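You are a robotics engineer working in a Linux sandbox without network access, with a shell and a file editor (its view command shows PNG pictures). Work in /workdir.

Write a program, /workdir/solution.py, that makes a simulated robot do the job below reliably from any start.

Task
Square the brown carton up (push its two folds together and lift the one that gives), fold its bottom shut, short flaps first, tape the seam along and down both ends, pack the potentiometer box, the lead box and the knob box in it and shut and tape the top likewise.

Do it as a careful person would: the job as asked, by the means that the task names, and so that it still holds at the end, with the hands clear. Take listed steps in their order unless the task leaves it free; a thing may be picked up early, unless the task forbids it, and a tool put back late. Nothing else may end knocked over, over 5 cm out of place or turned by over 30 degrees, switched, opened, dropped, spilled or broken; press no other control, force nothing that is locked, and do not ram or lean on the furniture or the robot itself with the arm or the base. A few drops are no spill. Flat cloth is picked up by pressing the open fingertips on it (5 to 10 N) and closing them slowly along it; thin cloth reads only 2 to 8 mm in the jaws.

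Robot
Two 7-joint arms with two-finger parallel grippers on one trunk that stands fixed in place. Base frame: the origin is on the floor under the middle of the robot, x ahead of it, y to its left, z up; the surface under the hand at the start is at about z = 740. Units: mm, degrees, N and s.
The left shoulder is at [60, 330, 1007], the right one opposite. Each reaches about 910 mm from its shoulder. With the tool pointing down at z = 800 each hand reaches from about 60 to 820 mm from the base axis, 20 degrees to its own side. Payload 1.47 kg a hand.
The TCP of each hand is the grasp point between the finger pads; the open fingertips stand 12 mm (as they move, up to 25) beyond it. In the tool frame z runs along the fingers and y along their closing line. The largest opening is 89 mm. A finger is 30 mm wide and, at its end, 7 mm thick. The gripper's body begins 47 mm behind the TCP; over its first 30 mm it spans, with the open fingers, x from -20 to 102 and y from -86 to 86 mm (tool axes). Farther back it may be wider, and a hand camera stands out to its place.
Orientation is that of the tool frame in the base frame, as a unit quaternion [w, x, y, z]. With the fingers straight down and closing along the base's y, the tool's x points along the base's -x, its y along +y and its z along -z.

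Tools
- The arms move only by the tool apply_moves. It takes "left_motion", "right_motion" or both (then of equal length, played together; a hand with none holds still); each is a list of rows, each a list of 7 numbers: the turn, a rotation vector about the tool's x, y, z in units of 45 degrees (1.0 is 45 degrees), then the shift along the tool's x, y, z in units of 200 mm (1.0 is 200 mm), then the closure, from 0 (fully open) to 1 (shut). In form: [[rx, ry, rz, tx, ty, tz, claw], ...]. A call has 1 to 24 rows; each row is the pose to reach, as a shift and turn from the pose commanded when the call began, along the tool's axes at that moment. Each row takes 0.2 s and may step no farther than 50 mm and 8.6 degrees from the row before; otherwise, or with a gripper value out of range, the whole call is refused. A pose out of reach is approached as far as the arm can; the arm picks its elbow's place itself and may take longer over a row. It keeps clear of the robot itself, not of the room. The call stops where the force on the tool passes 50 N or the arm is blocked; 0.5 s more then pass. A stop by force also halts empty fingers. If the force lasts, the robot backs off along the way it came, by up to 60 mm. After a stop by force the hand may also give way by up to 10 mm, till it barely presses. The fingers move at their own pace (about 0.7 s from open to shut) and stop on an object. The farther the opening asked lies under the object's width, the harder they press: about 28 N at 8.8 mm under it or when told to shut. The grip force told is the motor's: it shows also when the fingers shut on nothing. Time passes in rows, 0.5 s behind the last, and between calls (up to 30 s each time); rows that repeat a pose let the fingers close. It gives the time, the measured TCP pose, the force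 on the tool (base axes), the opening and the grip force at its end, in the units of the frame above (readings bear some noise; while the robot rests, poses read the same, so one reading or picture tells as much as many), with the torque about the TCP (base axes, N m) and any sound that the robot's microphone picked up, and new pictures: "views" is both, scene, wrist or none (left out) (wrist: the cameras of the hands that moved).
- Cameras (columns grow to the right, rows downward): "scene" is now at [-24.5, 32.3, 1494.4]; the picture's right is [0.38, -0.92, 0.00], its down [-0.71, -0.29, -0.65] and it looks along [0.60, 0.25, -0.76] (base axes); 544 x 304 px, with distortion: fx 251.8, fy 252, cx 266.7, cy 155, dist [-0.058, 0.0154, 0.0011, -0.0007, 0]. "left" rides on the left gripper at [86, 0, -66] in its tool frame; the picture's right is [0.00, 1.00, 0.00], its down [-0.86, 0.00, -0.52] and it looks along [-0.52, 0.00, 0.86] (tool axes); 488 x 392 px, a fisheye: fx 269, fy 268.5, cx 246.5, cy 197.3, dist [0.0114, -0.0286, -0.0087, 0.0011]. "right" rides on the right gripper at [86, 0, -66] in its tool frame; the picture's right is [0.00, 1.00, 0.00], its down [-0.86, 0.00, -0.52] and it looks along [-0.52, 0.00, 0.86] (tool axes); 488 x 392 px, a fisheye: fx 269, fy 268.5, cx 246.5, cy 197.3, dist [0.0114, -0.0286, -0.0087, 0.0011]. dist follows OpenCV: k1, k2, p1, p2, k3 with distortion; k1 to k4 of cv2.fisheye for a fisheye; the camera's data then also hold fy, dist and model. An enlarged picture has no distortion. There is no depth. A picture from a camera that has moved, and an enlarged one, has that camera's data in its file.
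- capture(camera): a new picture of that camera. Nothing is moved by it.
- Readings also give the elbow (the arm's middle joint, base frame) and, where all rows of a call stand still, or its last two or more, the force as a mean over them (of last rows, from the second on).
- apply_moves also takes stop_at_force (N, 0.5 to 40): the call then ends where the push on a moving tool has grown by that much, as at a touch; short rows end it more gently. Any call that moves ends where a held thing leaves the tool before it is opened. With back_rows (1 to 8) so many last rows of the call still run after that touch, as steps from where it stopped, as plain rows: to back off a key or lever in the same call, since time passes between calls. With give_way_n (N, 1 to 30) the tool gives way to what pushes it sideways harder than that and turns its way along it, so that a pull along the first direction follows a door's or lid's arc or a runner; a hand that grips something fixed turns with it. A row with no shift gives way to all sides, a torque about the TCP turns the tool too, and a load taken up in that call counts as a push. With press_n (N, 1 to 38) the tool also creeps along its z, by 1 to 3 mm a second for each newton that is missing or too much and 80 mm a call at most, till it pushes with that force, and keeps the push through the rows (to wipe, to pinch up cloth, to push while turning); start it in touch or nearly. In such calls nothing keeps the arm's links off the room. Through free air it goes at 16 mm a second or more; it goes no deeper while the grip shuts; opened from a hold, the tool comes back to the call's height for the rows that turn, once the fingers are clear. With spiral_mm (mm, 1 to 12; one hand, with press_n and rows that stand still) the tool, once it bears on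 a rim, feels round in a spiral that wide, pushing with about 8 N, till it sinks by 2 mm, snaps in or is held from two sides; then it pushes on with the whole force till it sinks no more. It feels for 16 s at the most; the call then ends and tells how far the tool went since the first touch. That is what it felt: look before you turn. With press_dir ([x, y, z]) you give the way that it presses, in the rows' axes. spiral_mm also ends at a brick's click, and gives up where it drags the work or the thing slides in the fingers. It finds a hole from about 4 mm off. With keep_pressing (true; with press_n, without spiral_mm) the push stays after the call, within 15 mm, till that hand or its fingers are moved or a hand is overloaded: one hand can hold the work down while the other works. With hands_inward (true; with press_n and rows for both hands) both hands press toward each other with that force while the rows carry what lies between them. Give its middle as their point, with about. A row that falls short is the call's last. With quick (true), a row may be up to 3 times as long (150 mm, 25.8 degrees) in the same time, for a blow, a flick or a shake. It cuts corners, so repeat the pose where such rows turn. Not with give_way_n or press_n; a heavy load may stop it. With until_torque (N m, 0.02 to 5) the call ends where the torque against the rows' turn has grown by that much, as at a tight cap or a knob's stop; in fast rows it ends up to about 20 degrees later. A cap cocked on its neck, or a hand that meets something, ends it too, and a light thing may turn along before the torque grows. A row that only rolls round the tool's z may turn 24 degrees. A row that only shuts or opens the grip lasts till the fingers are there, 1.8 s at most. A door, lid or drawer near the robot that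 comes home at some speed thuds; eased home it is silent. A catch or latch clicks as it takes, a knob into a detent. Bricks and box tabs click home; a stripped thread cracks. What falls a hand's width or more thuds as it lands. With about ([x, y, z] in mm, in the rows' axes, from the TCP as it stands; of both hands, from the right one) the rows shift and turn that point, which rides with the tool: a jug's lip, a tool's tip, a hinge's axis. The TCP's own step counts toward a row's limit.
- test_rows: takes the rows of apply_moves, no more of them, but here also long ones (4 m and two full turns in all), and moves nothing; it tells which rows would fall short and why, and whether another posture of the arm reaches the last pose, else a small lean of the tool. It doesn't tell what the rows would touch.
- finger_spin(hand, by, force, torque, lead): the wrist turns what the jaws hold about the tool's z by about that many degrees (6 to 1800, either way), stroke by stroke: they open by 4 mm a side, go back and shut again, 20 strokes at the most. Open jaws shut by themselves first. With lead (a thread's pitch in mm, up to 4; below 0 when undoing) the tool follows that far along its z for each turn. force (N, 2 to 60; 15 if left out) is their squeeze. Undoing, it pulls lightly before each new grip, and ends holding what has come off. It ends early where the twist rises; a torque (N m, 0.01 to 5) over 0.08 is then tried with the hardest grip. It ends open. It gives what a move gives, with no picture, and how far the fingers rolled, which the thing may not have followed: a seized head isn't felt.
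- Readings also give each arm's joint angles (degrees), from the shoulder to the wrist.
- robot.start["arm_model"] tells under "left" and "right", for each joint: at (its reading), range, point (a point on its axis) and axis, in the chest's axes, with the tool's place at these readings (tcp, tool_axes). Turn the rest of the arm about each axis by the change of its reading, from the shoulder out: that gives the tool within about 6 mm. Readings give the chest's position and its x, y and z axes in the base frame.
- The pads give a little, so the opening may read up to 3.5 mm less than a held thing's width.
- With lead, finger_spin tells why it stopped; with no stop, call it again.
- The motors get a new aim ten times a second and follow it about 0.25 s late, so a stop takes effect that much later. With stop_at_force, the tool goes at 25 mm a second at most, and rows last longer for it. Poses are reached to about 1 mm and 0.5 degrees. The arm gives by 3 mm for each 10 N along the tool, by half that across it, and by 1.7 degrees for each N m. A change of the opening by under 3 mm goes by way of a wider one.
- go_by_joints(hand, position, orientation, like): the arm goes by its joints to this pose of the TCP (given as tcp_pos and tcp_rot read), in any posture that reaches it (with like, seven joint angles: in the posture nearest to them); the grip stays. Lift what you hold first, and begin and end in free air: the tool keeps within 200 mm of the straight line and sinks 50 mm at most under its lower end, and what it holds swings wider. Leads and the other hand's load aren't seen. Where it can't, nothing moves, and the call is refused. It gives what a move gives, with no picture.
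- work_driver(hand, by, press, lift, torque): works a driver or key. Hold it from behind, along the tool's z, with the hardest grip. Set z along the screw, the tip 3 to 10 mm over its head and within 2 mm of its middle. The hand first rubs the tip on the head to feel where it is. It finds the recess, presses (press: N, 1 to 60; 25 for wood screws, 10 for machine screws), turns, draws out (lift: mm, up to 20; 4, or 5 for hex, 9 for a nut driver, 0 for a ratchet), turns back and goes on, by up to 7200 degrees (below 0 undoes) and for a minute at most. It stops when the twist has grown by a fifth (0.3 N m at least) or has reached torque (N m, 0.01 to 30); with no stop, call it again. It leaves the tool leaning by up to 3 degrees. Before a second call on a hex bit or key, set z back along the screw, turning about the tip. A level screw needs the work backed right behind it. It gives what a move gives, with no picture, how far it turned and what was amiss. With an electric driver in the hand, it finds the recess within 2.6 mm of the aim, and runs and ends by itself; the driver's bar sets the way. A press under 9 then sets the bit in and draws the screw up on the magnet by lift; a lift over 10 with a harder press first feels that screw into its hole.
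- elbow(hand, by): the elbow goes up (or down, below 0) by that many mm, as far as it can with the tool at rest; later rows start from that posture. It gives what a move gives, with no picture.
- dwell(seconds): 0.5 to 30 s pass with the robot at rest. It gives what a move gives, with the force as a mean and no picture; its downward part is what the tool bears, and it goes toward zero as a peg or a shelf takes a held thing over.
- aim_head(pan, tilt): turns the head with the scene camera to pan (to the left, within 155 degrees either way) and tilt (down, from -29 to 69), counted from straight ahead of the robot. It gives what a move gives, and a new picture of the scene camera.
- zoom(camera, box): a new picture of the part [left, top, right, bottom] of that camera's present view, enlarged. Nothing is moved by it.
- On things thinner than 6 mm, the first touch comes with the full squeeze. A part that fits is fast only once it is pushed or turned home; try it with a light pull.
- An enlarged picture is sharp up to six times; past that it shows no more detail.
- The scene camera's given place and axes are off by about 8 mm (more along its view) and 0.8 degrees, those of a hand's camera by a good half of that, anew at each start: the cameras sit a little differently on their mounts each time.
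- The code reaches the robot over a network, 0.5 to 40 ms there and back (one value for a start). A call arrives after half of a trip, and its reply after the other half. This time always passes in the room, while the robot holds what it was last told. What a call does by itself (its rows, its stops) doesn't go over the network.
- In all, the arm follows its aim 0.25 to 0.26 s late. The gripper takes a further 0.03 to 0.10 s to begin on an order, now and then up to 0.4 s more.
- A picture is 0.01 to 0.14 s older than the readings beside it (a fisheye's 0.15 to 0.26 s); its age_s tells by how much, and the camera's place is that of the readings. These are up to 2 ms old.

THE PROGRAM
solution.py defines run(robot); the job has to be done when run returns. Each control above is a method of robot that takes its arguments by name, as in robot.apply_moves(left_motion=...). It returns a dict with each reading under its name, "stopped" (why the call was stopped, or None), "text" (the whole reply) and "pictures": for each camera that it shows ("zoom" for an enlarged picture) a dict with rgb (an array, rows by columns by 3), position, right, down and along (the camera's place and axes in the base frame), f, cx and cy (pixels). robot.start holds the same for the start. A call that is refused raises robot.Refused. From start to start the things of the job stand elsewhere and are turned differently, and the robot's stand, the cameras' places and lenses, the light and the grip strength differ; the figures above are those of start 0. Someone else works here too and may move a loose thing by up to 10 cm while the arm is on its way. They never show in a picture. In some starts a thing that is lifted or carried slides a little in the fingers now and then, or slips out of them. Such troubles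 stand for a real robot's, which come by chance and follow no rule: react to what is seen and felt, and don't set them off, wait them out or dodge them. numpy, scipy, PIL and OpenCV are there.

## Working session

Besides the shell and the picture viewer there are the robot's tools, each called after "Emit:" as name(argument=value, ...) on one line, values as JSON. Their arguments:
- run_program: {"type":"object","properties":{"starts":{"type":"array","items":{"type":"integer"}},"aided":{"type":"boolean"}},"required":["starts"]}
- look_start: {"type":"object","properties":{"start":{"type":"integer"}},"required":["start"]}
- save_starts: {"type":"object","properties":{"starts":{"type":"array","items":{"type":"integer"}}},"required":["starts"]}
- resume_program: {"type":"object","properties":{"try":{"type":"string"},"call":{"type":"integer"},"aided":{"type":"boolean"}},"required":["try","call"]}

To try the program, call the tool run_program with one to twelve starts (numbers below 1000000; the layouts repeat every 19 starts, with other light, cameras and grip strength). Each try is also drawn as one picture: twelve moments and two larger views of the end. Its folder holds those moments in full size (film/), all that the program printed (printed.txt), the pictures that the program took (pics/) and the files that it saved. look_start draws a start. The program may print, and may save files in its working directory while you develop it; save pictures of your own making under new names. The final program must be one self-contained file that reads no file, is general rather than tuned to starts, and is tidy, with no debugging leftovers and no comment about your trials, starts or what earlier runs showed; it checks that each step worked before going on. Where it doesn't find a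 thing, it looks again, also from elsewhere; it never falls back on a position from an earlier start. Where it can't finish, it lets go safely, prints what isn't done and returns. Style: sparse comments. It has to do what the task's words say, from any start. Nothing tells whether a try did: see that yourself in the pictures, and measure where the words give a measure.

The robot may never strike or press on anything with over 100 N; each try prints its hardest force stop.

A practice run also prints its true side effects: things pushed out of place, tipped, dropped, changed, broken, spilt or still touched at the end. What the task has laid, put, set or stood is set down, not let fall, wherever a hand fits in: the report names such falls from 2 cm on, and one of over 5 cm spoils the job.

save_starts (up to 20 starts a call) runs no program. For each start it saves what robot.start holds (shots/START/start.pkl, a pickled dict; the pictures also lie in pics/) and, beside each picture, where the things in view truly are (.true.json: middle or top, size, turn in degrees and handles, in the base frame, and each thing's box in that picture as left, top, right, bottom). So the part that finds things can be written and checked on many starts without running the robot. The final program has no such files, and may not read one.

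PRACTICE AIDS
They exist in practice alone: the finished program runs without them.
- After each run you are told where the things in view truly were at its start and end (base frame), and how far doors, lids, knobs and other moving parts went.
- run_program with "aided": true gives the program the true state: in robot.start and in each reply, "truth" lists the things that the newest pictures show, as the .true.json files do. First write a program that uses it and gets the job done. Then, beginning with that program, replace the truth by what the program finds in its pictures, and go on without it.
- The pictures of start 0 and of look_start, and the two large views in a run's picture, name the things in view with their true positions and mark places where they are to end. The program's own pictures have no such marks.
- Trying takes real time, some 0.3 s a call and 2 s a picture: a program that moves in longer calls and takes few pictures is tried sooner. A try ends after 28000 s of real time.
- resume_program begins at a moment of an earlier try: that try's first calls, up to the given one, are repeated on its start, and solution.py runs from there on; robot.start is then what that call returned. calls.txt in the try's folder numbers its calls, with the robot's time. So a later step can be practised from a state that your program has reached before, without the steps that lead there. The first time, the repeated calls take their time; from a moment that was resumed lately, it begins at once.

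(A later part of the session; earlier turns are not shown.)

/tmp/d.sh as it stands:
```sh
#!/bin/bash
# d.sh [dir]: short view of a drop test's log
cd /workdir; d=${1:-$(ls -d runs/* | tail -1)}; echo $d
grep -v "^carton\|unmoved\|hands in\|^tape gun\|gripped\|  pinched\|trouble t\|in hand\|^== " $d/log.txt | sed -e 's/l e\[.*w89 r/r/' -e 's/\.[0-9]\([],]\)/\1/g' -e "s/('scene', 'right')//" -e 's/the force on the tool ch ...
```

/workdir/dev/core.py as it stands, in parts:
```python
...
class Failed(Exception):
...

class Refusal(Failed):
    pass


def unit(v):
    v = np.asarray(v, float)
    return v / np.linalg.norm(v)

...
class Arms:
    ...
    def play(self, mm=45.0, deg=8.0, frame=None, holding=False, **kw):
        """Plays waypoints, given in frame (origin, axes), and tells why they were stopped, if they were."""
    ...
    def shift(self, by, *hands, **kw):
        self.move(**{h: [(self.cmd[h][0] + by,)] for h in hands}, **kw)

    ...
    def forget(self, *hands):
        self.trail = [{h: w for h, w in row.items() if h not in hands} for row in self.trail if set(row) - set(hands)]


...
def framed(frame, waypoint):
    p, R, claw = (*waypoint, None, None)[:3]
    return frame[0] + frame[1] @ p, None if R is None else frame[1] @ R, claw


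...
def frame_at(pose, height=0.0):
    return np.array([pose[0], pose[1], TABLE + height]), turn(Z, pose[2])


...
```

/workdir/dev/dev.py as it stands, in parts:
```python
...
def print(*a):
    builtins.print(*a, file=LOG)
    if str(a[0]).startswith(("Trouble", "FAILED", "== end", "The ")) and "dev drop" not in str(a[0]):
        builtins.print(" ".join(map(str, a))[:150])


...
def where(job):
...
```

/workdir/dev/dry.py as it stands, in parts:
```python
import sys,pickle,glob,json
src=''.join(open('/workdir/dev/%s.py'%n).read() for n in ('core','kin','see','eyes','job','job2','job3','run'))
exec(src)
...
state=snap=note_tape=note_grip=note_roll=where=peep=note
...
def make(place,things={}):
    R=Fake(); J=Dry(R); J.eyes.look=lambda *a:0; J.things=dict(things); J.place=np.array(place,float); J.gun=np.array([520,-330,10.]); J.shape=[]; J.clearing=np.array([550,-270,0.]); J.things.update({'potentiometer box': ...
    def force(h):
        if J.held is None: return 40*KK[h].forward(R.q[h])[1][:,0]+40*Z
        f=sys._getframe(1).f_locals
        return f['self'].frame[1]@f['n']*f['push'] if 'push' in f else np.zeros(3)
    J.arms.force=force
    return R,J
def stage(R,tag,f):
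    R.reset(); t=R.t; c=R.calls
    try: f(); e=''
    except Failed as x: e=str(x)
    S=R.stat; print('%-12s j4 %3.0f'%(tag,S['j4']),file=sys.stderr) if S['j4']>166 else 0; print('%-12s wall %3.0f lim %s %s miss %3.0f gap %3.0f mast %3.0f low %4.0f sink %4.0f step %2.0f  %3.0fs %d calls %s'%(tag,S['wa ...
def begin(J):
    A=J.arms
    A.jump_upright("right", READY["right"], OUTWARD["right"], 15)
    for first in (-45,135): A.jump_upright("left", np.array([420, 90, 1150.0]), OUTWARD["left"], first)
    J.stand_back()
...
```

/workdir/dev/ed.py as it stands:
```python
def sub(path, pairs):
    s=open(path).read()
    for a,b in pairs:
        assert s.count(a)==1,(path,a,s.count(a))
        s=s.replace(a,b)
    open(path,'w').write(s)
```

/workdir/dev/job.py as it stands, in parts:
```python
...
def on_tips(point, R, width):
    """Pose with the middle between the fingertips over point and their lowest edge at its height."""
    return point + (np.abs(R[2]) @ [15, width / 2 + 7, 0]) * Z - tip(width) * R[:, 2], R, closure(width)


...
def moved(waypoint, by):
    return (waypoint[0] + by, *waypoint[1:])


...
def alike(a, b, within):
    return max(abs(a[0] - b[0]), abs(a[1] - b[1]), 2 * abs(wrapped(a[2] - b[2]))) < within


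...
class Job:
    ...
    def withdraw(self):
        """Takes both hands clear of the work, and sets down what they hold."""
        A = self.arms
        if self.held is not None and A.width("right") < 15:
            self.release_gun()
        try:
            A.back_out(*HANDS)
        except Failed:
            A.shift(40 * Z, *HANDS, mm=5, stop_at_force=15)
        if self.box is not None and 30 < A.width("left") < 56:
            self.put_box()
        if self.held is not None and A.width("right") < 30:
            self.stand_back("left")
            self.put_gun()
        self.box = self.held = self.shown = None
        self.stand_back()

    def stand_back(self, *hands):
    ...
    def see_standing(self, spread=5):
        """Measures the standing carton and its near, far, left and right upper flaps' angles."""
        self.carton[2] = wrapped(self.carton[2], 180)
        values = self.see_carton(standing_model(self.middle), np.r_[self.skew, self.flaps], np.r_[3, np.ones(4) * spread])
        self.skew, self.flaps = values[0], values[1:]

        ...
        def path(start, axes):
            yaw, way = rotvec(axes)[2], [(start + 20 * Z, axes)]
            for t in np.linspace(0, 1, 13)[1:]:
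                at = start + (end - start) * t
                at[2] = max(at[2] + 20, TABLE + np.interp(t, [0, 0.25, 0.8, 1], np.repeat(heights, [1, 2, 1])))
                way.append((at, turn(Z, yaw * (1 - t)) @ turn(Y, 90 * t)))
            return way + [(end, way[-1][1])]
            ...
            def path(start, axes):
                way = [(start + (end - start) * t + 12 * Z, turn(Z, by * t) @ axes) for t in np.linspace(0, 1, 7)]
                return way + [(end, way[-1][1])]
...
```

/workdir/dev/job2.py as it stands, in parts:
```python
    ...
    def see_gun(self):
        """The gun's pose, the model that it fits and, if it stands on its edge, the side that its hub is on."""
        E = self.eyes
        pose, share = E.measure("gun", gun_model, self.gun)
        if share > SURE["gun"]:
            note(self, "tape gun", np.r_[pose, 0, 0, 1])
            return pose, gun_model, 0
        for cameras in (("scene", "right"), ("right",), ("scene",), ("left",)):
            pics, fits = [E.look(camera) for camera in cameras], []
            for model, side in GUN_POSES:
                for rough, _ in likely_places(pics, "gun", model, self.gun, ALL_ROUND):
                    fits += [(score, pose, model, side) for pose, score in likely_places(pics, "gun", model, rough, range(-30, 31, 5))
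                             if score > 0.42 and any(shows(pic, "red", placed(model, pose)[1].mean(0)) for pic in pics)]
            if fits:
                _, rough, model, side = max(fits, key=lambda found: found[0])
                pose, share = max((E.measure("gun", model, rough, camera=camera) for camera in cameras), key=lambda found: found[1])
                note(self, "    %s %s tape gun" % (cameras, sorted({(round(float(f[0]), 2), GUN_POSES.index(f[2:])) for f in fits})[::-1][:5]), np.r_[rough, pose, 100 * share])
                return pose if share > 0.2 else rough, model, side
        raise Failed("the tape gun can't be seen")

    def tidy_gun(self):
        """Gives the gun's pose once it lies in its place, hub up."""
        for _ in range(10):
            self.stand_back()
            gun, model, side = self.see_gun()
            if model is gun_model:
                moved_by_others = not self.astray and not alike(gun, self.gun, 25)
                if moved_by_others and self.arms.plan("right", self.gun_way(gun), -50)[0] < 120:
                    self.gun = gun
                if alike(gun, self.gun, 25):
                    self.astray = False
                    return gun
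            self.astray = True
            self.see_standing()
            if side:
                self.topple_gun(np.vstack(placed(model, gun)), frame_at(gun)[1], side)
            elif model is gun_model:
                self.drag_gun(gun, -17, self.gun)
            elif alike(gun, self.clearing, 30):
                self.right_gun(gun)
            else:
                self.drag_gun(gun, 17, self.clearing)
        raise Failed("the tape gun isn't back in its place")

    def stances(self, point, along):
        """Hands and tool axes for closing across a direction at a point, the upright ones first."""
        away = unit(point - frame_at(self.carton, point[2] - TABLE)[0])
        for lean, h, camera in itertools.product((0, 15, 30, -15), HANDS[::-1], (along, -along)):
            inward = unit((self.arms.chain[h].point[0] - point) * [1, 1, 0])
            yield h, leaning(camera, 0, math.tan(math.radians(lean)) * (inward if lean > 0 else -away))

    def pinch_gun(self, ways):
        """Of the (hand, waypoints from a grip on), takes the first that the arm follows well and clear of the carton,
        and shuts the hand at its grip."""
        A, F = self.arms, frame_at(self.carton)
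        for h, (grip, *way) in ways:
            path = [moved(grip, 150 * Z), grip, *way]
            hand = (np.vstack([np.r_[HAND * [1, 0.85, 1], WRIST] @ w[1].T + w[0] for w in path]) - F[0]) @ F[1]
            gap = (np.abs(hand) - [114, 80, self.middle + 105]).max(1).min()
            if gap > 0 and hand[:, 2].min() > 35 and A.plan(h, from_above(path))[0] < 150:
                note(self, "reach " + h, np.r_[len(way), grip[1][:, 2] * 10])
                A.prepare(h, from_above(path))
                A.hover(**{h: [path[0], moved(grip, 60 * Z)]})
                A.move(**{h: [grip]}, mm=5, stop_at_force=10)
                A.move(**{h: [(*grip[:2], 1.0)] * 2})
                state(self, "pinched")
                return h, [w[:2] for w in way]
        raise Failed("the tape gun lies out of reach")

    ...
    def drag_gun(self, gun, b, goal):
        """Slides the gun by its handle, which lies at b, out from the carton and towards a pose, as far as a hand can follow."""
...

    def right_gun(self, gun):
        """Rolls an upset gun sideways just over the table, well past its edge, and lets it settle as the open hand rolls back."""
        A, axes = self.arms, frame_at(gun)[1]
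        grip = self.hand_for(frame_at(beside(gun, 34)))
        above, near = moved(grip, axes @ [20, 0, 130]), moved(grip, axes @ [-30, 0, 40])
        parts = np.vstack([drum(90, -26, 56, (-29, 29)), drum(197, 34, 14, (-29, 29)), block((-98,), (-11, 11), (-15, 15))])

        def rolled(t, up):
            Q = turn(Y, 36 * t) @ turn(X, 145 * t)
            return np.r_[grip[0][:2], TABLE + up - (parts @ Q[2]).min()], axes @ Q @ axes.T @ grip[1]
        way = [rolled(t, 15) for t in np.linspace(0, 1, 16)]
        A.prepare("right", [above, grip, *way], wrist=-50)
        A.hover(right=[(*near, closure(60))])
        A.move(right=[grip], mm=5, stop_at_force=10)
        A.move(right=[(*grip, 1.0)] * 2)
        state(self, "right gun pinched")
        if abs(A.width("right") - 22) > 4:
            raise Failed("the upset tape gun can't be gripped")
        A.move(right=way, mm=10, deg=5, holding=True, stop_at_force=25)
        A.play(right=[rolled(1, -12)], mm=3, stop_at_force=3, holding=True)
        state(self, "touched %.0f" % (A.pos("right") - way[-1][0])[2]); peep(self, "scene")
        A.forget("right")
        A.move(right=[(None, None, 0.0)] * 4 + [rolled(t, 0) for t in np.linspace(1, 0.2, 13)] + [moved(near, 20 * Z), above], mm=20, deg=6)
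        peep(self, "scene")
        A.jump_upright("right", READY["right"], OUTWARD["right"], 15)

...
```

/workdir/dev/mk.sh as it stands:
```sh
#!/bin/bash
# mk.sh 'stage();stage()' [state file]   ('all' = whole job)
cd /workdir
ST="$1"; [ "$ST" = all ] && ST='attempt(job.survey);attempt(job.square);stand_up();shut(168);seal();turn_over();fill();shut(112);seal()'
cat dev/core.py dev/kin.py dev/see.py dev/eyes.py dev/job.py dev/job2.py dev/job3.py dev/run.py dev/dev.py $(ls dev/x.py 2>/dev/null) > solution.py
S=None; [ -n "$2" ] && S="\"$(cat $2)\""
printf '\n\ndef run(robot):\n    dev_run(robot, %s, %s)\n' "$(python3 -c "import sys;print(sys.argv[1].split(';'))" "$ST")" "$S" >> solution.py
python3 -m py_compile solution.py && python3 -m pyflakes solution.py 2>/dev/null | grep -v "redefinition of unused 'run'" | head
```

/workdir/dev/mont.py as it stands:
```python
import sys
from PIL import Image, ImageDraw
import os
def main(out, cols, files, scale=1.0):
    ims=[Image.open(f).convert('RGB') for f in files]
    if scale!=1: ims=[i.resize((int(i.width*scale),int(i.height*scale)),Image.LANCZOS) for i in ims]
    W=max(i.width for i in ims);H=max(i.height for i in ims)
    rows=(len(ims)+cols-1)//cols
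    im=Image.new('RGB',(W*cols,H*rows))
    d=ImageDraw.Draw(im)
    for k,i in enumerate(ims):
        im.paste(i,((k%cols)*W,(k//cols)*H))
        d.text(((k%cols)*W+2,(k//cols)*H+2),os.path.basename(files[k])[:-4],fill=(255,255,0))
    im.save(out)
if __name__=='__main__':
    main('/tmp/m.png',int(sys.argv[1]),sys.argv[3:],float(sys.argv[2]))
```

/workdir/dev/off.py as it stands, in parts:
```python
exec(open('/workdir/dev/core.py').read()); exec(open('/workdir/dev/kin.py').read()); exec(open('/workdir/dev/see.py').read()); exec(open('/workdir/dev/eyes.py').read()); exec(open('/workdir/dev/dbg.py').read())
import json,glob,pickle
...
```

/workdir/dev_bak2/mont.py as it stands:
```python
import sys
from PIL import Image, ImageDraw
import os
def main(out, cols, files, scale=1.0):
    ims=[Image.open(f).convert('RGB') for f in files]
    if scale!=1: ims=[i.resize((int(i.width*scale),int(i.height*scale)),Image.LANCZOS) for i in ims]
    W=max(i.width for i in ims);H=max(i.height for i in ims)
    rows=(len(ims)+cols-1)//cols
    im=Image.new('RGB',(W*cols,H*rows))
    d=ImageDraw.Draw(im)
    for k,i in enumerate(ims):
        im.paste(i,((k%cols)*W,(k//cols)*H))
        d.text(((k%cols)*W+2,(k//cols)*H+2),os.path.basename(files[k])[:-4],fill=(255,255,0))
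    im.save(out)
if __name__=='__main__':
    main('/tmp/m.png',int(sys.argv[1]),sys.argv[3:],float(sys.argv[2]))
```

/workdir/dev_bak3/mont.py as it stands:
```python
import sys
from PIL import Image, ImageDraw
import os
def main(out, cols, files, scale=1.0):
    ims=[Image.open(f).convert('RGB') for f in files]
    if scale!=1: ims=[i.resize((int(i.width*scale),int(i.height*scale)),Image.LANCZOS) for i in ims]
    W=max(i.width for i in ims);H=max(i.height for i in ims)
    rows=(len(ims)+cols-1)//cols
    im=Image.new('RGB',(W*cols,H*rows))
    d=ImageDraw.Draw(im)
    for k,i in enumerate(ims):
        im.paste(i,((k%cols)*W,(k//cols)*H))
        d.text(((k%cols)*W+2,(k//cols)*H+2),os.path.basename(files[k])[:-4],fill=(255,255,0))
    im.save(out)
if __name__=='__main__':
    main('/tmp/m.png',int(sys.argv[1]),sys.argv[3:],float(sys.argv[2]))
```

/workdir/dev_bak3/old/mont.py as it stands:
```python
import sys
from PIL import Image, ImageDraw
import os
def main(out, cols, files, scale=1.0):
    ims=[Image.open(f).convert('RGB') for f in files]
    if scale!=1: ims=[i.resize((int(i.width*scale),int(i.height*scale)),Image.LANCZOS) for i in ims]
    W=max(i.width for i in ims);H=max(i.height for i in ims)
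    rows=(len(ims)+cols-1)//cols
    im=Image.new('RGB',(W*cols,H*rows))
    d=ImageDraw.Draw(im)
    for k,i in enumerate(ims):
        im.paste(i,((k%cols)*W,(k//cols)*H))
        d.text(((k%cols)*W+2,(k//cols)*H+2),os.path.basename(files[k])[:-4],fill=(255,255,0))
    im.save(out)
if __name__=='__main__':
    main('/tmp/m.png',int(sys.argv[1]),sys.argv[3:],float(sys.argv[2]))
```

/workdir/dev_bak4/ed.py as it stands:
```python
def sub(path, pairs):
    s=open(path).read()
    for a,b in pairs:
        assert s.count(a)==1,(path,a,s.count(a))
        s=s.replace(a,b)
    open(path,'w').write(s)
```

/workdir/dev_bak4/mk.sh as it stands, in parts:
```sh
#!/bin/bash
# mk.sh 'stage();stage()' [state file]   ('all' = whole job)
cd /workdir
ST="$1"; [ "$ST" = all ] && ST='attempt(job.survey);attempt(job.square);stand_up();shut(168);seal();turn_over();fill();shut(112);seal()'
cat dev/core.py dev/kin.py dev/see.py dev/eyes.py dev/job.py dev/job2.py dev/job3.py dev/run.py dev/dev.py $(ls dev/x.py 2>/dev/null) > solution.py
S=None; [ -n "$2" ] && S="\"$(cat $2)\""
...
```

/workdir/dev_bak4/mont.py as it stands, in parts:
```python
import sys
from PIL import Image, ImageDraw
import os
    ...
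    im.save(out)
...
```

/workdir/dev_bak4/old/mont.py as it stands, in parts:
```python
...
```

```bash
cd /workdir; cat > /tmp/p3.py <<'EOF'
import sys; sys.path.insert(0,'/workdir/dev')
from ed import sub
sub('/workdir/dev/job2.py', [
('score > 0.42 and', 'score > 0.37 and'),
('''            elif model is gun_model:
                self.drag_gun(gun, -17, self.gun)
            elif alike(gun, self.clearing, 30):
                self.right_gun(gun)
            else:
                self.drag_gun(gun, 17, self.clearing)
''','''            elif model is upset_gun_model and alike(gun, self.clearing, 30):
                self.right_gun(gun)
            else:
                b, goal = (-17, self.gun) if model is gun_model else (17, self.clearing)
                try:
                    self.drag_gun(gun, b, goal)
                except Unreachable:
                    self.pull_gun(framed(frame_at(gun), ([35.5, 0, 58],))[0])
'''),
('''        raise Failed("the tape gun lies out of reach")''', '''        raise Unreachable("the tape gun lies out of reach")'''),
('''    def right_gun(self, gun):''', '''    def pull_gun(self, top):
        """Presses the shut fingertips on top of the roll and slides the gun out from the carton, or else nearer."""
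        by = (self.carton[1] - 240 - top[1]) * Y if top[1] > self.carton[1] - 200 else np.r_[self.clearing[:2] - top[:2], 0]
        by *= min(160 / np.linalg.norm(by), 1)
        h, way = self.pinch_gun((h, [moved(on_tips(top, R, 0), d) for d in (4 * Z, by, by + 120 * Z)])
                                for along in (-Y, X) for h, R in self.stances(top, along))
        self.arms.play(**{h: [(None,)] * 8 + [moved(way[0], 0 * Z)]}, mm=12, press_n=9)
        state(self, "pulled")
        self.arms.forget(h)
        self.arms.shift(120 * Z, h)

    def right_gun(self, gun):'''),
('[moved(way[0], 0 * Z)]', 'way[:1]'),
])
sub('/workdir/dev/core.py', [('''class Refusal(Failed):
    pass
''','''class Refusal(Failed):
    pass


class Unreachable(Failed):
    pass
''')])
open('/workdir/dev/x.py','a').write('''

def pulltest(job):
    gun = job.see_gun()[0]; job.see_standing(); job.astray = True
    job.pull_gun(framed(frame_at(gun), ([35.5, 0, 58],))[0]); job.tidy_gun()
''')
EOF
python3 /tmp/p3.py; dev/mk.sh 'look(job);pulltest(job);droptest(job,7,2)' runs/061_start101/state_4_seal.txt; cat > /tmp/e2.py <<'EOF'
import sys; sys.argv=['x','17','','v']
exec(open('/workdir/dev/dry.py').read().split("if __name__")[0])
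import time
R,J=make((515,35)); J.carton=np.array([515,35,0.]); begin(J)
def note(j,tag,v): 
    if 'reach' in tag: print('     ',tag,v)
for g in [(672,7,-104),(683,-25,-129),(609,-74,-25),(700,60,-90),(880,-330,170)]:
    t=time.time(); stage(R,'pull %s'%(g,),lambda:(J.pull_gun(framed(frame_at(g), ([35.5, 0, 58],))[0]),J.stand_back()))
EOF
python3 /tmp/e2.py 2>&1 | cut -c1-150 | grep -v "cost\|jump from" | tail -12
```

```text
pull (672, 7, -104) wall   0 lim 99 99 miss   0 gap 999 mast 999 low 9999 sink 9999 step  0    0s 0 calls the tape gun lies out of reach
pull (683, -25, -129) wall   0 lim 99 99 miss   0 gap 999 mast 999 low 9999 sink 9999 step  0    0s 0 calls the tape gun lies out of reach
      reach right [  2.   0.  -0. -10.]
pull (609, -74, -25) wall   0 lim 99 673 miss   0 gap 263 mast 331 low 1070 sink 1080 step  7   18s 8 calls 
pull (700, 60, -90) wall   0 lim 99 99 miss   0 gap 999 mast 999 low 9999 sink 9999 step  0    0s 0 calls the tape gun lies out of reach
      reach right [ 2.  5.  0. -9.]
pull (880, -330, 170) wall   0 lim 99 456 miss   1 gap 999 mast 332 low  999 sink 1080 step 15   20s 8 calls 
```

Emit:
resume_program(try="061_start101", call=150, aided=true)

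```text
start 101: the program ran to its end; ended at 460 s after 89 calls; force stops 0; side effects: none; picture: runs/064_start101/film.png
truly, at the start (base frame, mm): brown carton middle [475.0, 9.0, 742.0], turned -77.0 degrees; potentiometer box middle [450.0, 393.0, 760.0], turned 82.0 degrees; brown carton inside top [432.0, -1.0, 818.0], turned -77.0 degrees; lead box middle [447.0, 210.0, 760.0], turned 81.0 degrees; knob box middle [641.0, 286.0, 760.0], turned 20.0 degrees; brown carton left bottom flap middle [384.0, 24.0, 748.0], turned to 0.0 degrees (shut 90.0, open 0.0); brown carton front bottom flap middle [389.0, -11.0, 742.0], turned to 0.0 degrees (shut 90.0, open 0.0); brown carton back bottom flap middle [424.0, -157.0, 751.0], turned to 0.0 degrees (shut 90.0, open 0.0); brown carton left wall middle [467.0, 43.0, 748.0], turned to 2.0 degrees (shut 90.0, open 0.0); brown carton back wall middle [510.0, -136.0, 751.0], turned to 178.0 degrees (shut 90.0, open 0.0); brown carton left top flap middle [550.0, 63.0, 748.0], turned to 0.0 degrees (shut 90.0, open 0.0); brown carton front top flap middle [562.0, 30.0, 742.0], turned to 0.0 degrees (shut 90.0, open 0.0); brown carton back top flap middle [596.0, -116.0, 751.0], turned to 0.0 degrees (shut 90.0, open 0.0)
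truly, at the end (base frame, mm): brown carton middle [508.0, -51.0, 866.0], turned 0.0 degrees; potentiometer box middle [450.0, 393.0, 760.0], turned 82.0 degrees; brown carton inside top [508.0, 25.0, 911.0], turned 0.0 degrees; lead box middle [447.0, 210.0, 760.0], turned 81.0 degrees; knob box middle [641.0, 286.0, 760.0], turned 20.0 degrees; brown carton back bottom flap middle [515.0, 76.0, 945.0], turned to 42.9 degrees (shut 90.0, open 0.0); brown carton front bottom flap middle [508.0, -26.0, 946.0], turned to 41.8 degrees (shut 90.0, open 0.0); brown carton left bottom flap middle [438.0, 24.0, 912.0], turned to 92.5 degrees (shut 90.0, open 0.0); brown carton back wall middle [515.0, 102.0, 866.0], turned to 92.6 degrees (shut 90.0, open 0.0); brown carton right bottom flap middle [586.0, 27.0, 906.0], turned to 100.4 degrees (shut 90.0, open 0.0); brown carton left wall middle [400.0, 25.0, 866.0], turned to 87.4 degrees (shut 90.0, open 0.0)
truly, parts that move: brown carton left bottom flap turns from 90 (shut) to 0 (open) degrees: 0 at the start, 0 to 92.5 on the way, 92.5 at the end; brown carton front bottom flap turns from 90 (shut) to 0 (open) degrees: 0 at the start, 0 to 41.8 on the way, 41.8 at the end; brown carton back bottom flap turns from 90 (shut) to 0 (open) degrees: 0 at the start, 0 to 42.9 on the way, 42.9 at the end; brown carton left wall turns from 90 (shut) to 0 (open) degrees: 2 at the start, 2 to 87.4 on the way, 87.4 at the end; brown carton back wall turns from 90 (shut) to 0 (open) degrees: 178 at the start, 92.6 to 178 on the way, 92.6 at the end; brown carton left top flap turns from 90 (shut) to 0 (open) degrees: 0 at the start, 0 to 0 on the way, -0 at the end; brown carton front top flap turns from 90 (shut) to 0 (open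) degrees: 0 at the start, 0 to 0.3 on the way, 0.3 at the end; brown carton back top flap turns from 90 (shut) to 0 (open) degrees: 0 at the start, 0 to 0.4 on the way, 0.4 at the end
Trouble: a move was stopped: stopped in row 10 (right hand): the force on the tool changed by as much as was asked; the commanded pose now lies on the
Trouble: a move was stopped: stopped in row 10 (right hand): the force on the tool changed by as much as was asked; the commanded pose now lies on the
Trouble: a move was stopped: stopped in row 11 (right hand): the force on the tool changed by as much as was asked; the commanded pose now lies on the
FAILED ['File "solution.py", line 1183, in tidy_gun', 'File "solution.py", line 1239, in drag_gun', 'File "solution.py", line 1207, in pinch_gun', 'Fi
```

```bash
/tmp/d.sh
```

```text
runs/064_start101
 |reach right [2, 0, 0, -10] | pulled t=273 r | [(0.67, 0), (0.49, 2), (0.46, 4), (0.43, 1)] tape gun [520, -280, 16, 517, -282, 15, 60] |reach right [7, 0, 0, -10] | dragged t=298 r
DROP row 38 40 [ 501.1 -251.4 1085] 0.1 | [(0.77, 0), (0.56, 2), (0.52, 4), (0.51, 4), (0.49, 3)] tape gun [735, -150, 146, 735, -153, 147, 62] |reach right [29, 2, 0, -9]
Trouble: a move was stopped: stopped in row 10 (right hand): FORCE | at tidy_gun:1183 drag_gun:1239 pinch_gun:1207 move:193 call 200 | [(0.76, 0), (0.55, 2), (0.51, 4), (0.49, 3), (0.43, 1)] tape gun [735, -150, 146, 736, -154, 147, 61] |reach right [29, 2, 0, -9]
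Trouble: a move was stopped: stopped in row 10 (right hand): FORCE | at tidy_gun:1183 drag_gun:1239 pinch_gun:1207 move:193 call 216 | [(0.76, 0), (0.56, 2), (0.51, 4), (0.49, 3), (0.43, 1)] tape gun [735, -155, 146, 735, -154, 147, 61] |reach right [29, 2, 0, -9]
Trouble: a move was stopped: stopped in row 11 (right hand): FORCE | at tidy_gun:1183 drag_gun:1239 pinch_gun:1207 move:193 call 232 |FAILED ['File "solution.py", line 1183, in tidy_gun', 'File "solution.py", line 1239, in drag_gun', 'File "solution.py", line 1207, in pinch_gun', 'Fi | failed t=460 r |[ 124.9 15.9 -130.2 83.7 12.6 106.2 87] [ 14. -8.7 -4.6 83.8 -0.6 104.9 99]
```

```bash
cd /workdir; grep "trouble t\|hands in" runs/064_start101/log.txt | cut -c1-140 | head -4; python3 dev/mont.py 2 1 runs/064_start101/trouble_200_scene.png runs/064_start101/trouble_202_right.png
```

```text
  trouble t=362 l e[0, 0, 0] F[-0.1, -0.4, 0.7] w89 r e[0, 0, 0] F[-3.5, -0.6, 0.6] w55
    hands in carton's frame [-61. 245. 480.] [ 298. -212.   64.]
  trouble t=406 l e[0, 0, 0] F[0.2, -0.3, -0.6] w89 r e[0, 0, 0] F[-2.0, -1.2, 0.1] w55
    hands in carton's frame [-61. 245. 480.] [ 301. -213.   68.]
```

View /tmp/m.png

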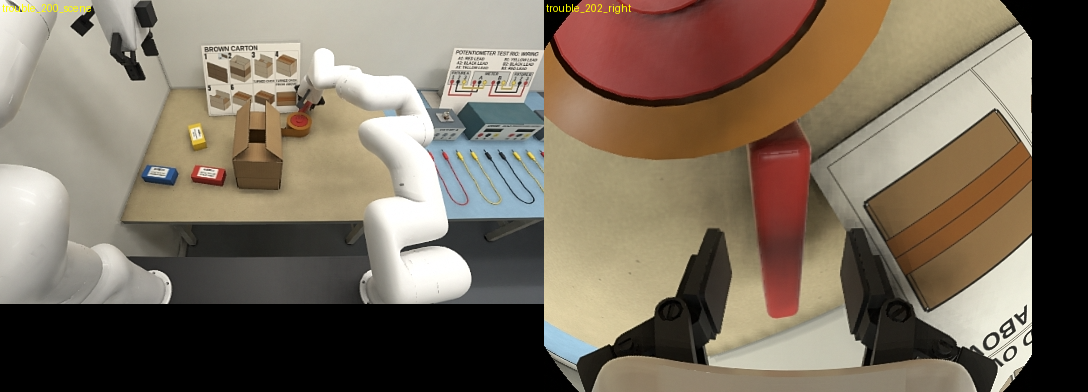

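```bash
cd /workdir; python3 - <<'EOF'
import sys; sys.path.insert(0,'/workdir/dev')
from ed import sub
sub('/workdir/dev/job2.py', [('''                except Unreachable:
''','''                except Failed:
                    where(self)
                    self.withdraw()
'''),('raise Unreachable(','raise Failed(')])
sub('/workdir/dev/core.py', [('''

class Unreachable(Failed):
    pass
''','')])
EOF
sed -i 's/for g in \[(672.*\]:/for g in [(695,7,-104),(708,-25,-129),(700,60,-90),(735,-153,147),(690,30,90),(620,-110,60)]:/' /tmp/e2.py
dev/mk.sh 'attempt(job.survey);attempt(job.square);stand_up();shut(168);droptest(job,4,int(abs(job.gun[0]*100)),10,62);seal()'; python3 /tmp/e2.py 2>&1 | cut -c1-150 | grep -v "cost\|jump from" | tail -12; grep -n "def save" -A3 dev/dev.py | head -5; grep -n 'save("%d' dev/dev.py
```

```text
pull (695, 7, -104) wall   0 lim 99 99 miss   0 gap 999 mast 999 low 9999 sink 9999 step  0    0s 0 calls the tape gun lies out of reach
      reach right [  2.   0.  -0. -10.]
pull (708, -25, -129) wall   0 lim 99 451 miss   1 gap 245 mast 334 low 1070 sink 1080 step 15   19s 8 calls 
pull (700, 60, -90) wall   0 lim 99 99 miss   0 gap 999 mast 999 low 9999 sink 9999 step  0    0s 0 calls the tape gun lies out of reach
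      reach right [  2.   0.   0. -10.]
pull (735, -153, 147) wall   0 lim 99 458 miss   0 gap 999 mast 336 low 1070 sink 1080 step 13   17s 8 calls 
pull (690, 30, 90) wall   0 lim 99 99 miss   0 gap 999 mast 999 low 9999 sink 9999 step  0    0s 0 calls the tape gun lies out of reach
      reach right [ 2.  5.  2. -9.]
pull (620, -110, 60) wall   0 lim 99 110 miss   1 gap 298 mast 340 low 1007 sink 1080 step 15   18s 8 calls 
74:    def save(name):
75-        whole = {"scene": {**{k: v for k, v in job.eyes.whole["scene"].items() if k != "tint"}, "rgb": np.zeros_like(job.eyes.whole["scene"]["rgb"])}} if job.eyes.whole else {}
76-        d = dict(count=count[0], job={k: v for k, v in job.__dict__.items() if k not in ("arms", "eyes", "save", "count", "grip_gun")},
77-                 eyes=dict(error=job.eyes.error, table=job.eyes.table, whole=whole), arms=dict(cmd=job.arms.cmd, claw=job.arms.claw))
83:            save("%d_%s" % (stages.index(stage) + 4 * (stage == "seal()" and job.middle < 100), re.sub(r"\W+|attempt|job", "", stage)))
```

```bash
cd /workdir; python3 - <<'EOF'
import sys; sys.path.insert(0,'/workdir/dev')
from ed import sub
sub('/workdir/dev/job2.py', [('HAND * [1, 0.85, 1]','HAND * [1, 1 - 0.4 * grip[2], 1]')])
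EOF
dev/mk.sh 'attempt(job.survey);attempt(job.square);stand_up();shut(168);droptest(job,4,int(abs(job.gun[0]*100)),10,62);seal()'; python3 /tmp/e2.py 2>&1 | cut -c1-150 | grep "^pull" | cut -c1-22,85-
```

```text
pull (695, 7, -104) wastep  0    0s 0 calls the tape gun lies out of reach
pull (708, -25, -129) 80 step 15   19s 8 calls 
pull (700, 60, -90) wastep  0    0s 0 calls the tape gun lies out of reach
pull (735, -153, 147) 80 step 13   17s 8 calls 
pull (690, 30, 90) waltep  0    0s 0 calls the tape gun lies out of reach
pull (620, -110, 60) w0 step  7   18s 8 calls 
```

Emit:
run_program(starts=[0,1,2,3,4,17,18,36,7,12,14,15], aided=true)

```text
start 0: the program ran to its end; ended at 797 s after 432 calls; force stops 0; side effects: none; picture: runs/065_start0/film.png
truly, at the start (base frame, mm): brown carton middle [515.0, 99.0, 742.0], turned -76.0 degrees; potentiometer box middle [518.0, 340.0, 760.0], turned -14.0 degrees; brown carton inside top [472.0, 89.0, 818.0], turned -76.0 degrees; lead box middle [495.0, 498.0, 760.0], turned 79.0 degrees; knob box middle [719.0, 398.0, 760.0], turned -140.0 degrees; brown carton back bottom flap middle [464.0, -67.0, 751.0], turned to 0.0 degrees (shut 90.0, open 0.0); brown carton back wall middle [551.0, -47.0, 751.0], turned to 178.0 degrees (shut 90.0, open 0.0); brown carton front bottom flap middle [429.0, 78.0, 742.0], turned to 0.0 degrees (shut 90.0, open 0.0); brown carton left bottom flap middle [425.0, 113.0, 748.0], turned to 0.0 degrees (shut 90.0, open 0.0); brown carton left wall middle [507.0, 133.0, 748.0], turned to 2.0 degrees (shut 90.0, open 0.0); brown carton back top flap middle [637.0, -26.0, 751.0], turned to 0.0 degrees (shut 90.0, open 0.0); brown carton front top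 flap middle [602.0, 120.0, 742.0], turned to 0.0 degrees (shut 90.0, open 0.0); red tape gun middle [521.0, -255.0, 769.0], turned 25.0 degrees; brown carton left top flap middle [590.0, 153.0, 748.0], turned to 0.0 degrees (shut 90.0, open 0.0); carton leaflet middle [835.0, -7.0, 873.0], turned -97.0 degrees
truly, at the end (base frame, mm): brown carton middle [511.0, -35.0, 866.0], turned 2.0 degrees; potentiometer box middle [518.0, 340.0, 760.0], turned -14.0 degrees; brown carton inside top [509.0, 42.0, 911.0], turned 2.0 degrees; lead box middle [495.0, 498.0, 760.0], turned 79.0 degrees; knob box middle [719.0, 398.0, 760.0], turned -140.0 degrees; brown carton back bottom flap middle [515.0, 81.0, 917.0], turned to 90.2 degrees (shut 90.0, open 0.0); brown carton left bottom flap middle [439.0, 38.0, 911.0], turned to 93.4 degrees (shut 90.0, open 0.0); brown carton back wall middle [513.0, 119.0, 866.0], turned to 92.6 degrees (shut 90.0, open 0.0); brown carton front bottom flap middle [510.0, 3.0, 917.0], turned to 90.4 degrees (shut 90.0, open 0.0); brown carton right bottom flap middle [587.0, 45.0, 907.0], turned to 99.9 degrees (shut 90.0, open 0.0); brown carton left wall middle [401.0, 39.0, 866.0], turned to 87.4 degrees (shut 90.0, open 0.0)
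truly, parts that move: brown carton back bottom flap turns from 90 (shut) to 0 (open) degrees: 0 at the start, 0 to 90.6 on the way, 90.2 at the end; brown carton back wall turns from 90 (shut) to 0 (open) degrees: 178 at the start, 45 to 178 on the way, 92.6 at the end; brown carton front bottom flap turns from 90 (shut) to 0 (open) degrees: 0 at the start, 0 to 90.4 on the way, 90.4 at the end; brown carton left bottom flap turns from 90 (shut) to 0 (open) degrees: 0 at the start, 0 to 161.7 on the way, 93.4 at the end; brown carton left wall turns from 90 (shut) to 0 (open) degrees: 2 at the start, 2 to 135 on the way, 87.4 at the end; brown carton back top flap turns from 90 (shut) to 0 (open) degrees: 0 at the start, -0.4 to 5.2 on the way, 0.6 at the end; brown carton front top flap turns from 90 (shut) to 0 (open) degrees: 0 at the start, -1.8 to 1.4 on the way, 0.5 at the end; brown carton left top flap turns from 90 (shut) to 0 (open) degrees: 0 at the start, 0 to 0 on the way, -0 at the end
== end: call 432 t=796

start 1: the program ran to its end; ended at 698 s after 392 calls; force stops 0; side effects: none; picture: runs/065_start1/film.png
truly, at the start (base frame, mm): potentiometer box middle [474.0, 269.0, 760.0], turned -62.0 degrees; brown carton inside top [489.0, 66.0, 818.0], turned -101.0 degrees; lead box middle [701.0, 204.0, 760.0], turned -17.0 degrees; knob box middle [679.0, 357.0, 760.0], turned -95.0 degrees; brown carton back bottom flap middle [418.0, -73.0, 751.0], turned to 0.0 degrees (shut 90.0, open 0.0); brown carton back wall middle [505.0, -90.0, 751.0], turned to 178.0 degrees (shut 90.0, open 0.0); brown carton front bottom flap middle [446.0, 74.0, 742.0], turned to 0.0 degrees (shut 90.0, open 0.0); brown carton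 left bottom flap middle [456.0, 108.0, 748.0], turned to 0.0 degrees (shut 90.0, open 0.0); brown carton left wall middle [539.0, 92.0, 748.0], turned to 2.0 degrees (shut 90.0, open 0.0); brown carton back top flap middle [593.0, -106.0, 751.0], turned to 0.0 degrees (shut 90.0, open 0.0); brown carton front top flap middle [620.0, 41.0, 742.0], turned to 0.0 degrees (shut 90.0, open 0.0); brown carton left top flap middle [623.0, 76.0, 748.0], turned to 0.0 degrees (shut 90.0, open 0.0); red tape gun middle [547.0, -374.0, 769.0], turned 10.0 degrees
truly, at the end (base frame, mm): brown carton middle [511.0, -43.0, 866.0], turned 3.0 degrees; potentiometer box middle [474.0, 269.0, 760.0], turned -62.0 degrees; brown carton inside top [506.0, 34.0, 911.0], turned 3.0 degrees; lead box middle [701.0, 204.0, 760.0], turned -17.0 degrees; knob box middle [679.0, 357.0, 760.0], turned -95.0 degrees; brown carton back bottom flap middle [511.0, 73.0, 917.0], turned to 89.9 degrees (shut 90.0, open 0.0); brown carton back wall middle [509.0, 111.0, 866.0], turned to 92.6 degrees (shut 90.0, open 0.0); brown carton left bottom flap middle [436.0, 29.0, 911.0], turned to 93.0 degrees (shut 90.0, open 0.0); brown carton front bottom flap middle [509.0, -5.0, 917.0], turned to 90.3 degrees (shut 90.0, open 0.0); brown carton right bottom flap middle [584.0, 40.0, 906.0], turned to 100.5 degrees (shut 90.0, open 0.0); brown carton left wall middle [398.0, 28.0, 866.0], turned to 87.4 degrees (shut 90.0, open 0.0)
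truly, parts that move: brown carton back bottom flap turns from 90 (shut) to 0 (open) degrees: 0 at the start, 0 to 90.1 on the way, 89.9 at the end; brown carton back wall turns from 90 (shut) to 0 (open) degrees: 178 at the start, 45 to 178 on the way, 92.6 at the end; brown carton front bottom flap turns from 90 (shut) to 0 (open) degrees: 0 at the start, 0 to 90.4 on the way, 90.3 at the end; brown carton left bottom flap turns from 90 (shut) to 0 (open) degrees: 0 at the start, 0 to 161.1 on the way, 93 at the end; brown carton left wall turns from 90 (shut) to 0 (open) degrees: 2 at the start, 2 to 135 on the way, 87.4 at the end; brown carton back top flap turns from 90 (shut) to 0 (open) degrees: 0 at the start, -0.4 to 2.7 on the way, 0.7 at the end; brown carton front top flap turns from 90 (shut) to 0 (open) degrees: 0 at the start, -1.7 to 0.5 on the way, 0.1 at the end; brown carton left top flap turns from 90 (shut) to 0 (open) degrees: 0 at the start, 0 to 0 on the way, -0 at the end
== end: call 392 t=698

start 2: the program ran to its end; ended at 791 s after 439 calls; force stops 0; side effects: none; picture: runs/065_start2/film.png
truly, at the start (base frame, mm): brown carton middle [488.0, 153.0, 742.0], turned -86.0 degrees; potentiometer box middle [382.0, 337.0, 760.0], turned 104.0 degrees; brown carton inside top [444.0, 150.0, 818.0], turned -86.0 degrees; lead box middle [595.0, 304.0, 760.0], turned -1.0 degrees; knob box middle [603.0, 405.0, 760.0], turned 16.0 degrees; brown carton back bottom flap middle [409.0, -2.0, 751.0], turned to 0.0 degrees (shut 90.0, open 0.0); brown carton back wall middle [498.0, 4.0, 751.0], turned to 178.0 degrees (shut 90.0, open 0.0); brown carton front bottom flap middle [400.0, 147.0, 742.0],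 turned to 0.0 degrees (shut 90.0, open 0.0); brown carton left bottom flap middle [401.0, 183.0, 748.0], turned to 0.0 degrees (shut 90.0, open 0.0); brown carton left wall middle [486.0, 188.0, 748.0], turned to 2.0 degrees (shut 90.0, open 0.0); brown carton back top flap middle [587.0, 10.0, 751.0], turned to 0.0 degrees (shut 90.0, open 0.0); brown carton front top flap middle [577.0, 159.0, 742.0], turned to 0.0 degrees (shut 90.0, open 0.0); brown carton left top flap middle [571.0, 194.0, 748.0], turned to 0.0 degrees (shut 90.0, open 0.0)
truly, at the end (base frame, mm): brown carton middle [514.0, -39.0, 866.0], turned 5.0 degrees; potentiometer box middle [382.0, 337.0, 760.0], turned 104.0 degrees; brown carton inside top [508.0, 38.0, 911.0], turned 5.0 degrees; lead box middle [595.0, 304.0, 760.0], turned -1.0 degrees; knob box middle [603.0, 405.0, 760.0], turned 16.0 degrees; brown carton back bottom flap middle [511.0, 77.0, 917.0], turned to 90.2 degrees (shut 90.0, open 0.0); brown carton back wall middle [508.0, 115.0, 866.0], turned to 92.6 degrees (shut 90.0, open 0.0); brown carton left bottom flap middle [438.0, 30.0, 911.0], turned to 92.6 degrees (shut 90.0, open 0.0); brown carton right bottom flap middle [585.0, 46.0, 906.0], turned to 100.2 degrees (shut 90.0, open 0.0); brown carton front bottom flap middle [511.0, -1.0, 917.0], turned to 90.3 degrees (shut 90.0, open 0.0); brown carton left wall middle [400.0, 29.0, 866.0], turned to 87.4 degrees (shut 90.0, open 0.0)
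truly, parts that move: brown carton back bottom flap turns from 90 (shut) to 0 (open) degrees: 0 at the start, 0 to 90.6 on the way, 90.2 at the end; brown carton back wall turns from 90 (shut) to 0 (open) degrees: 178 at the start, 45 to 178 on the way, 92.6 at the end; brown carton front bottom flap turns from 90 (shut) to 0 (open) degrees: 0 at the start, 0 to 90.4 on the way, 90.3 at the end; brown carton left bottom flap turns from 90 (shut) to 0 (open) degrees: 0 at the start, 0 to 160.2 on the way, 92.6 at the end; brown carton left wall turns from 90 (shut) to 0 (open) degrees: 2 at the start, 2 to 135 on the way, 87.4 at the end; brown carton back top flap turns from 90 (shut) to 0 (open) degrees: 0 at the start, -1.2 to 1.1 on the way, 0 at the end; brown carton front top flap turns from 90 (shut) to 0 (open) degrees: 0 at the start, -0.6 to 1.8 on the way, 0.7 at the end; brown carton left top flap turns from 90 (shut) to 0 (open) degrees: 0 at the start, 0 to 0 on the way, -0 at the end
== end: call 439 t=790

start 3: the program ran to its end; ended at 674 s after 364 calls; force stops 0; side effects: none; picture: runs/065_start3/film.png
truly, at the start (base frame, mm): brown carton middle [418.0, 37.0, 742.0], turned -90.0 degrees; potentiometer box middle [280.0, 212.0, 760.0], turned 80.0 degrees; brown carton inside top [373.0, 37.0, 818.0], turned -90.0 degrees; lead box middle [473.0, 255.0, 760.0], turned 47.0 degrees; knob box middle [639.0, 287.0, 760.0], turned -114.0 degrees; brown carton left top flap middle [503.0, 73.0, 748.0], turned to 0.0 degrees (shut 90.0, open 0.0); brown carton front top flap middle [507.0, 37.0, 742.0], turned to 0.0 degrees (shut 90.0, open 0.0); brown carton left wall middle [418.0, 73.0, 748.0], turned to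 2.0 degrees (shut 90.0, open 0.0); brown carton back top flap middle [507.0, -113.0, 751.0], turned to 0.0 degrees (shut 90.0, open 0.0); brown carton back wall middle [418.0, -112.0, 751.0], turned to 178.0 degrees (shut 90.0, open 0.0); brown carton left bottom flap middle [333.0, 73.0, 748.0], turned to 0.0 degrees (shut 90.0, open 0.0); brown carton front bottom flap middle [329.0, 37.0, 742.0], turned to 0.0 degrees (shut 90.0, open 0.0); brown carton back bottom flap middle [329.0, -112.0, 751.0], turned to 0.0 degrees (shut 90.0, open 0.0); carton leaflet middle [797.0, -38.0, 873.0], turned -90.0 degrees; red tape gun middle [447.0, -374.0, 769.0], turned 10.0 degrees
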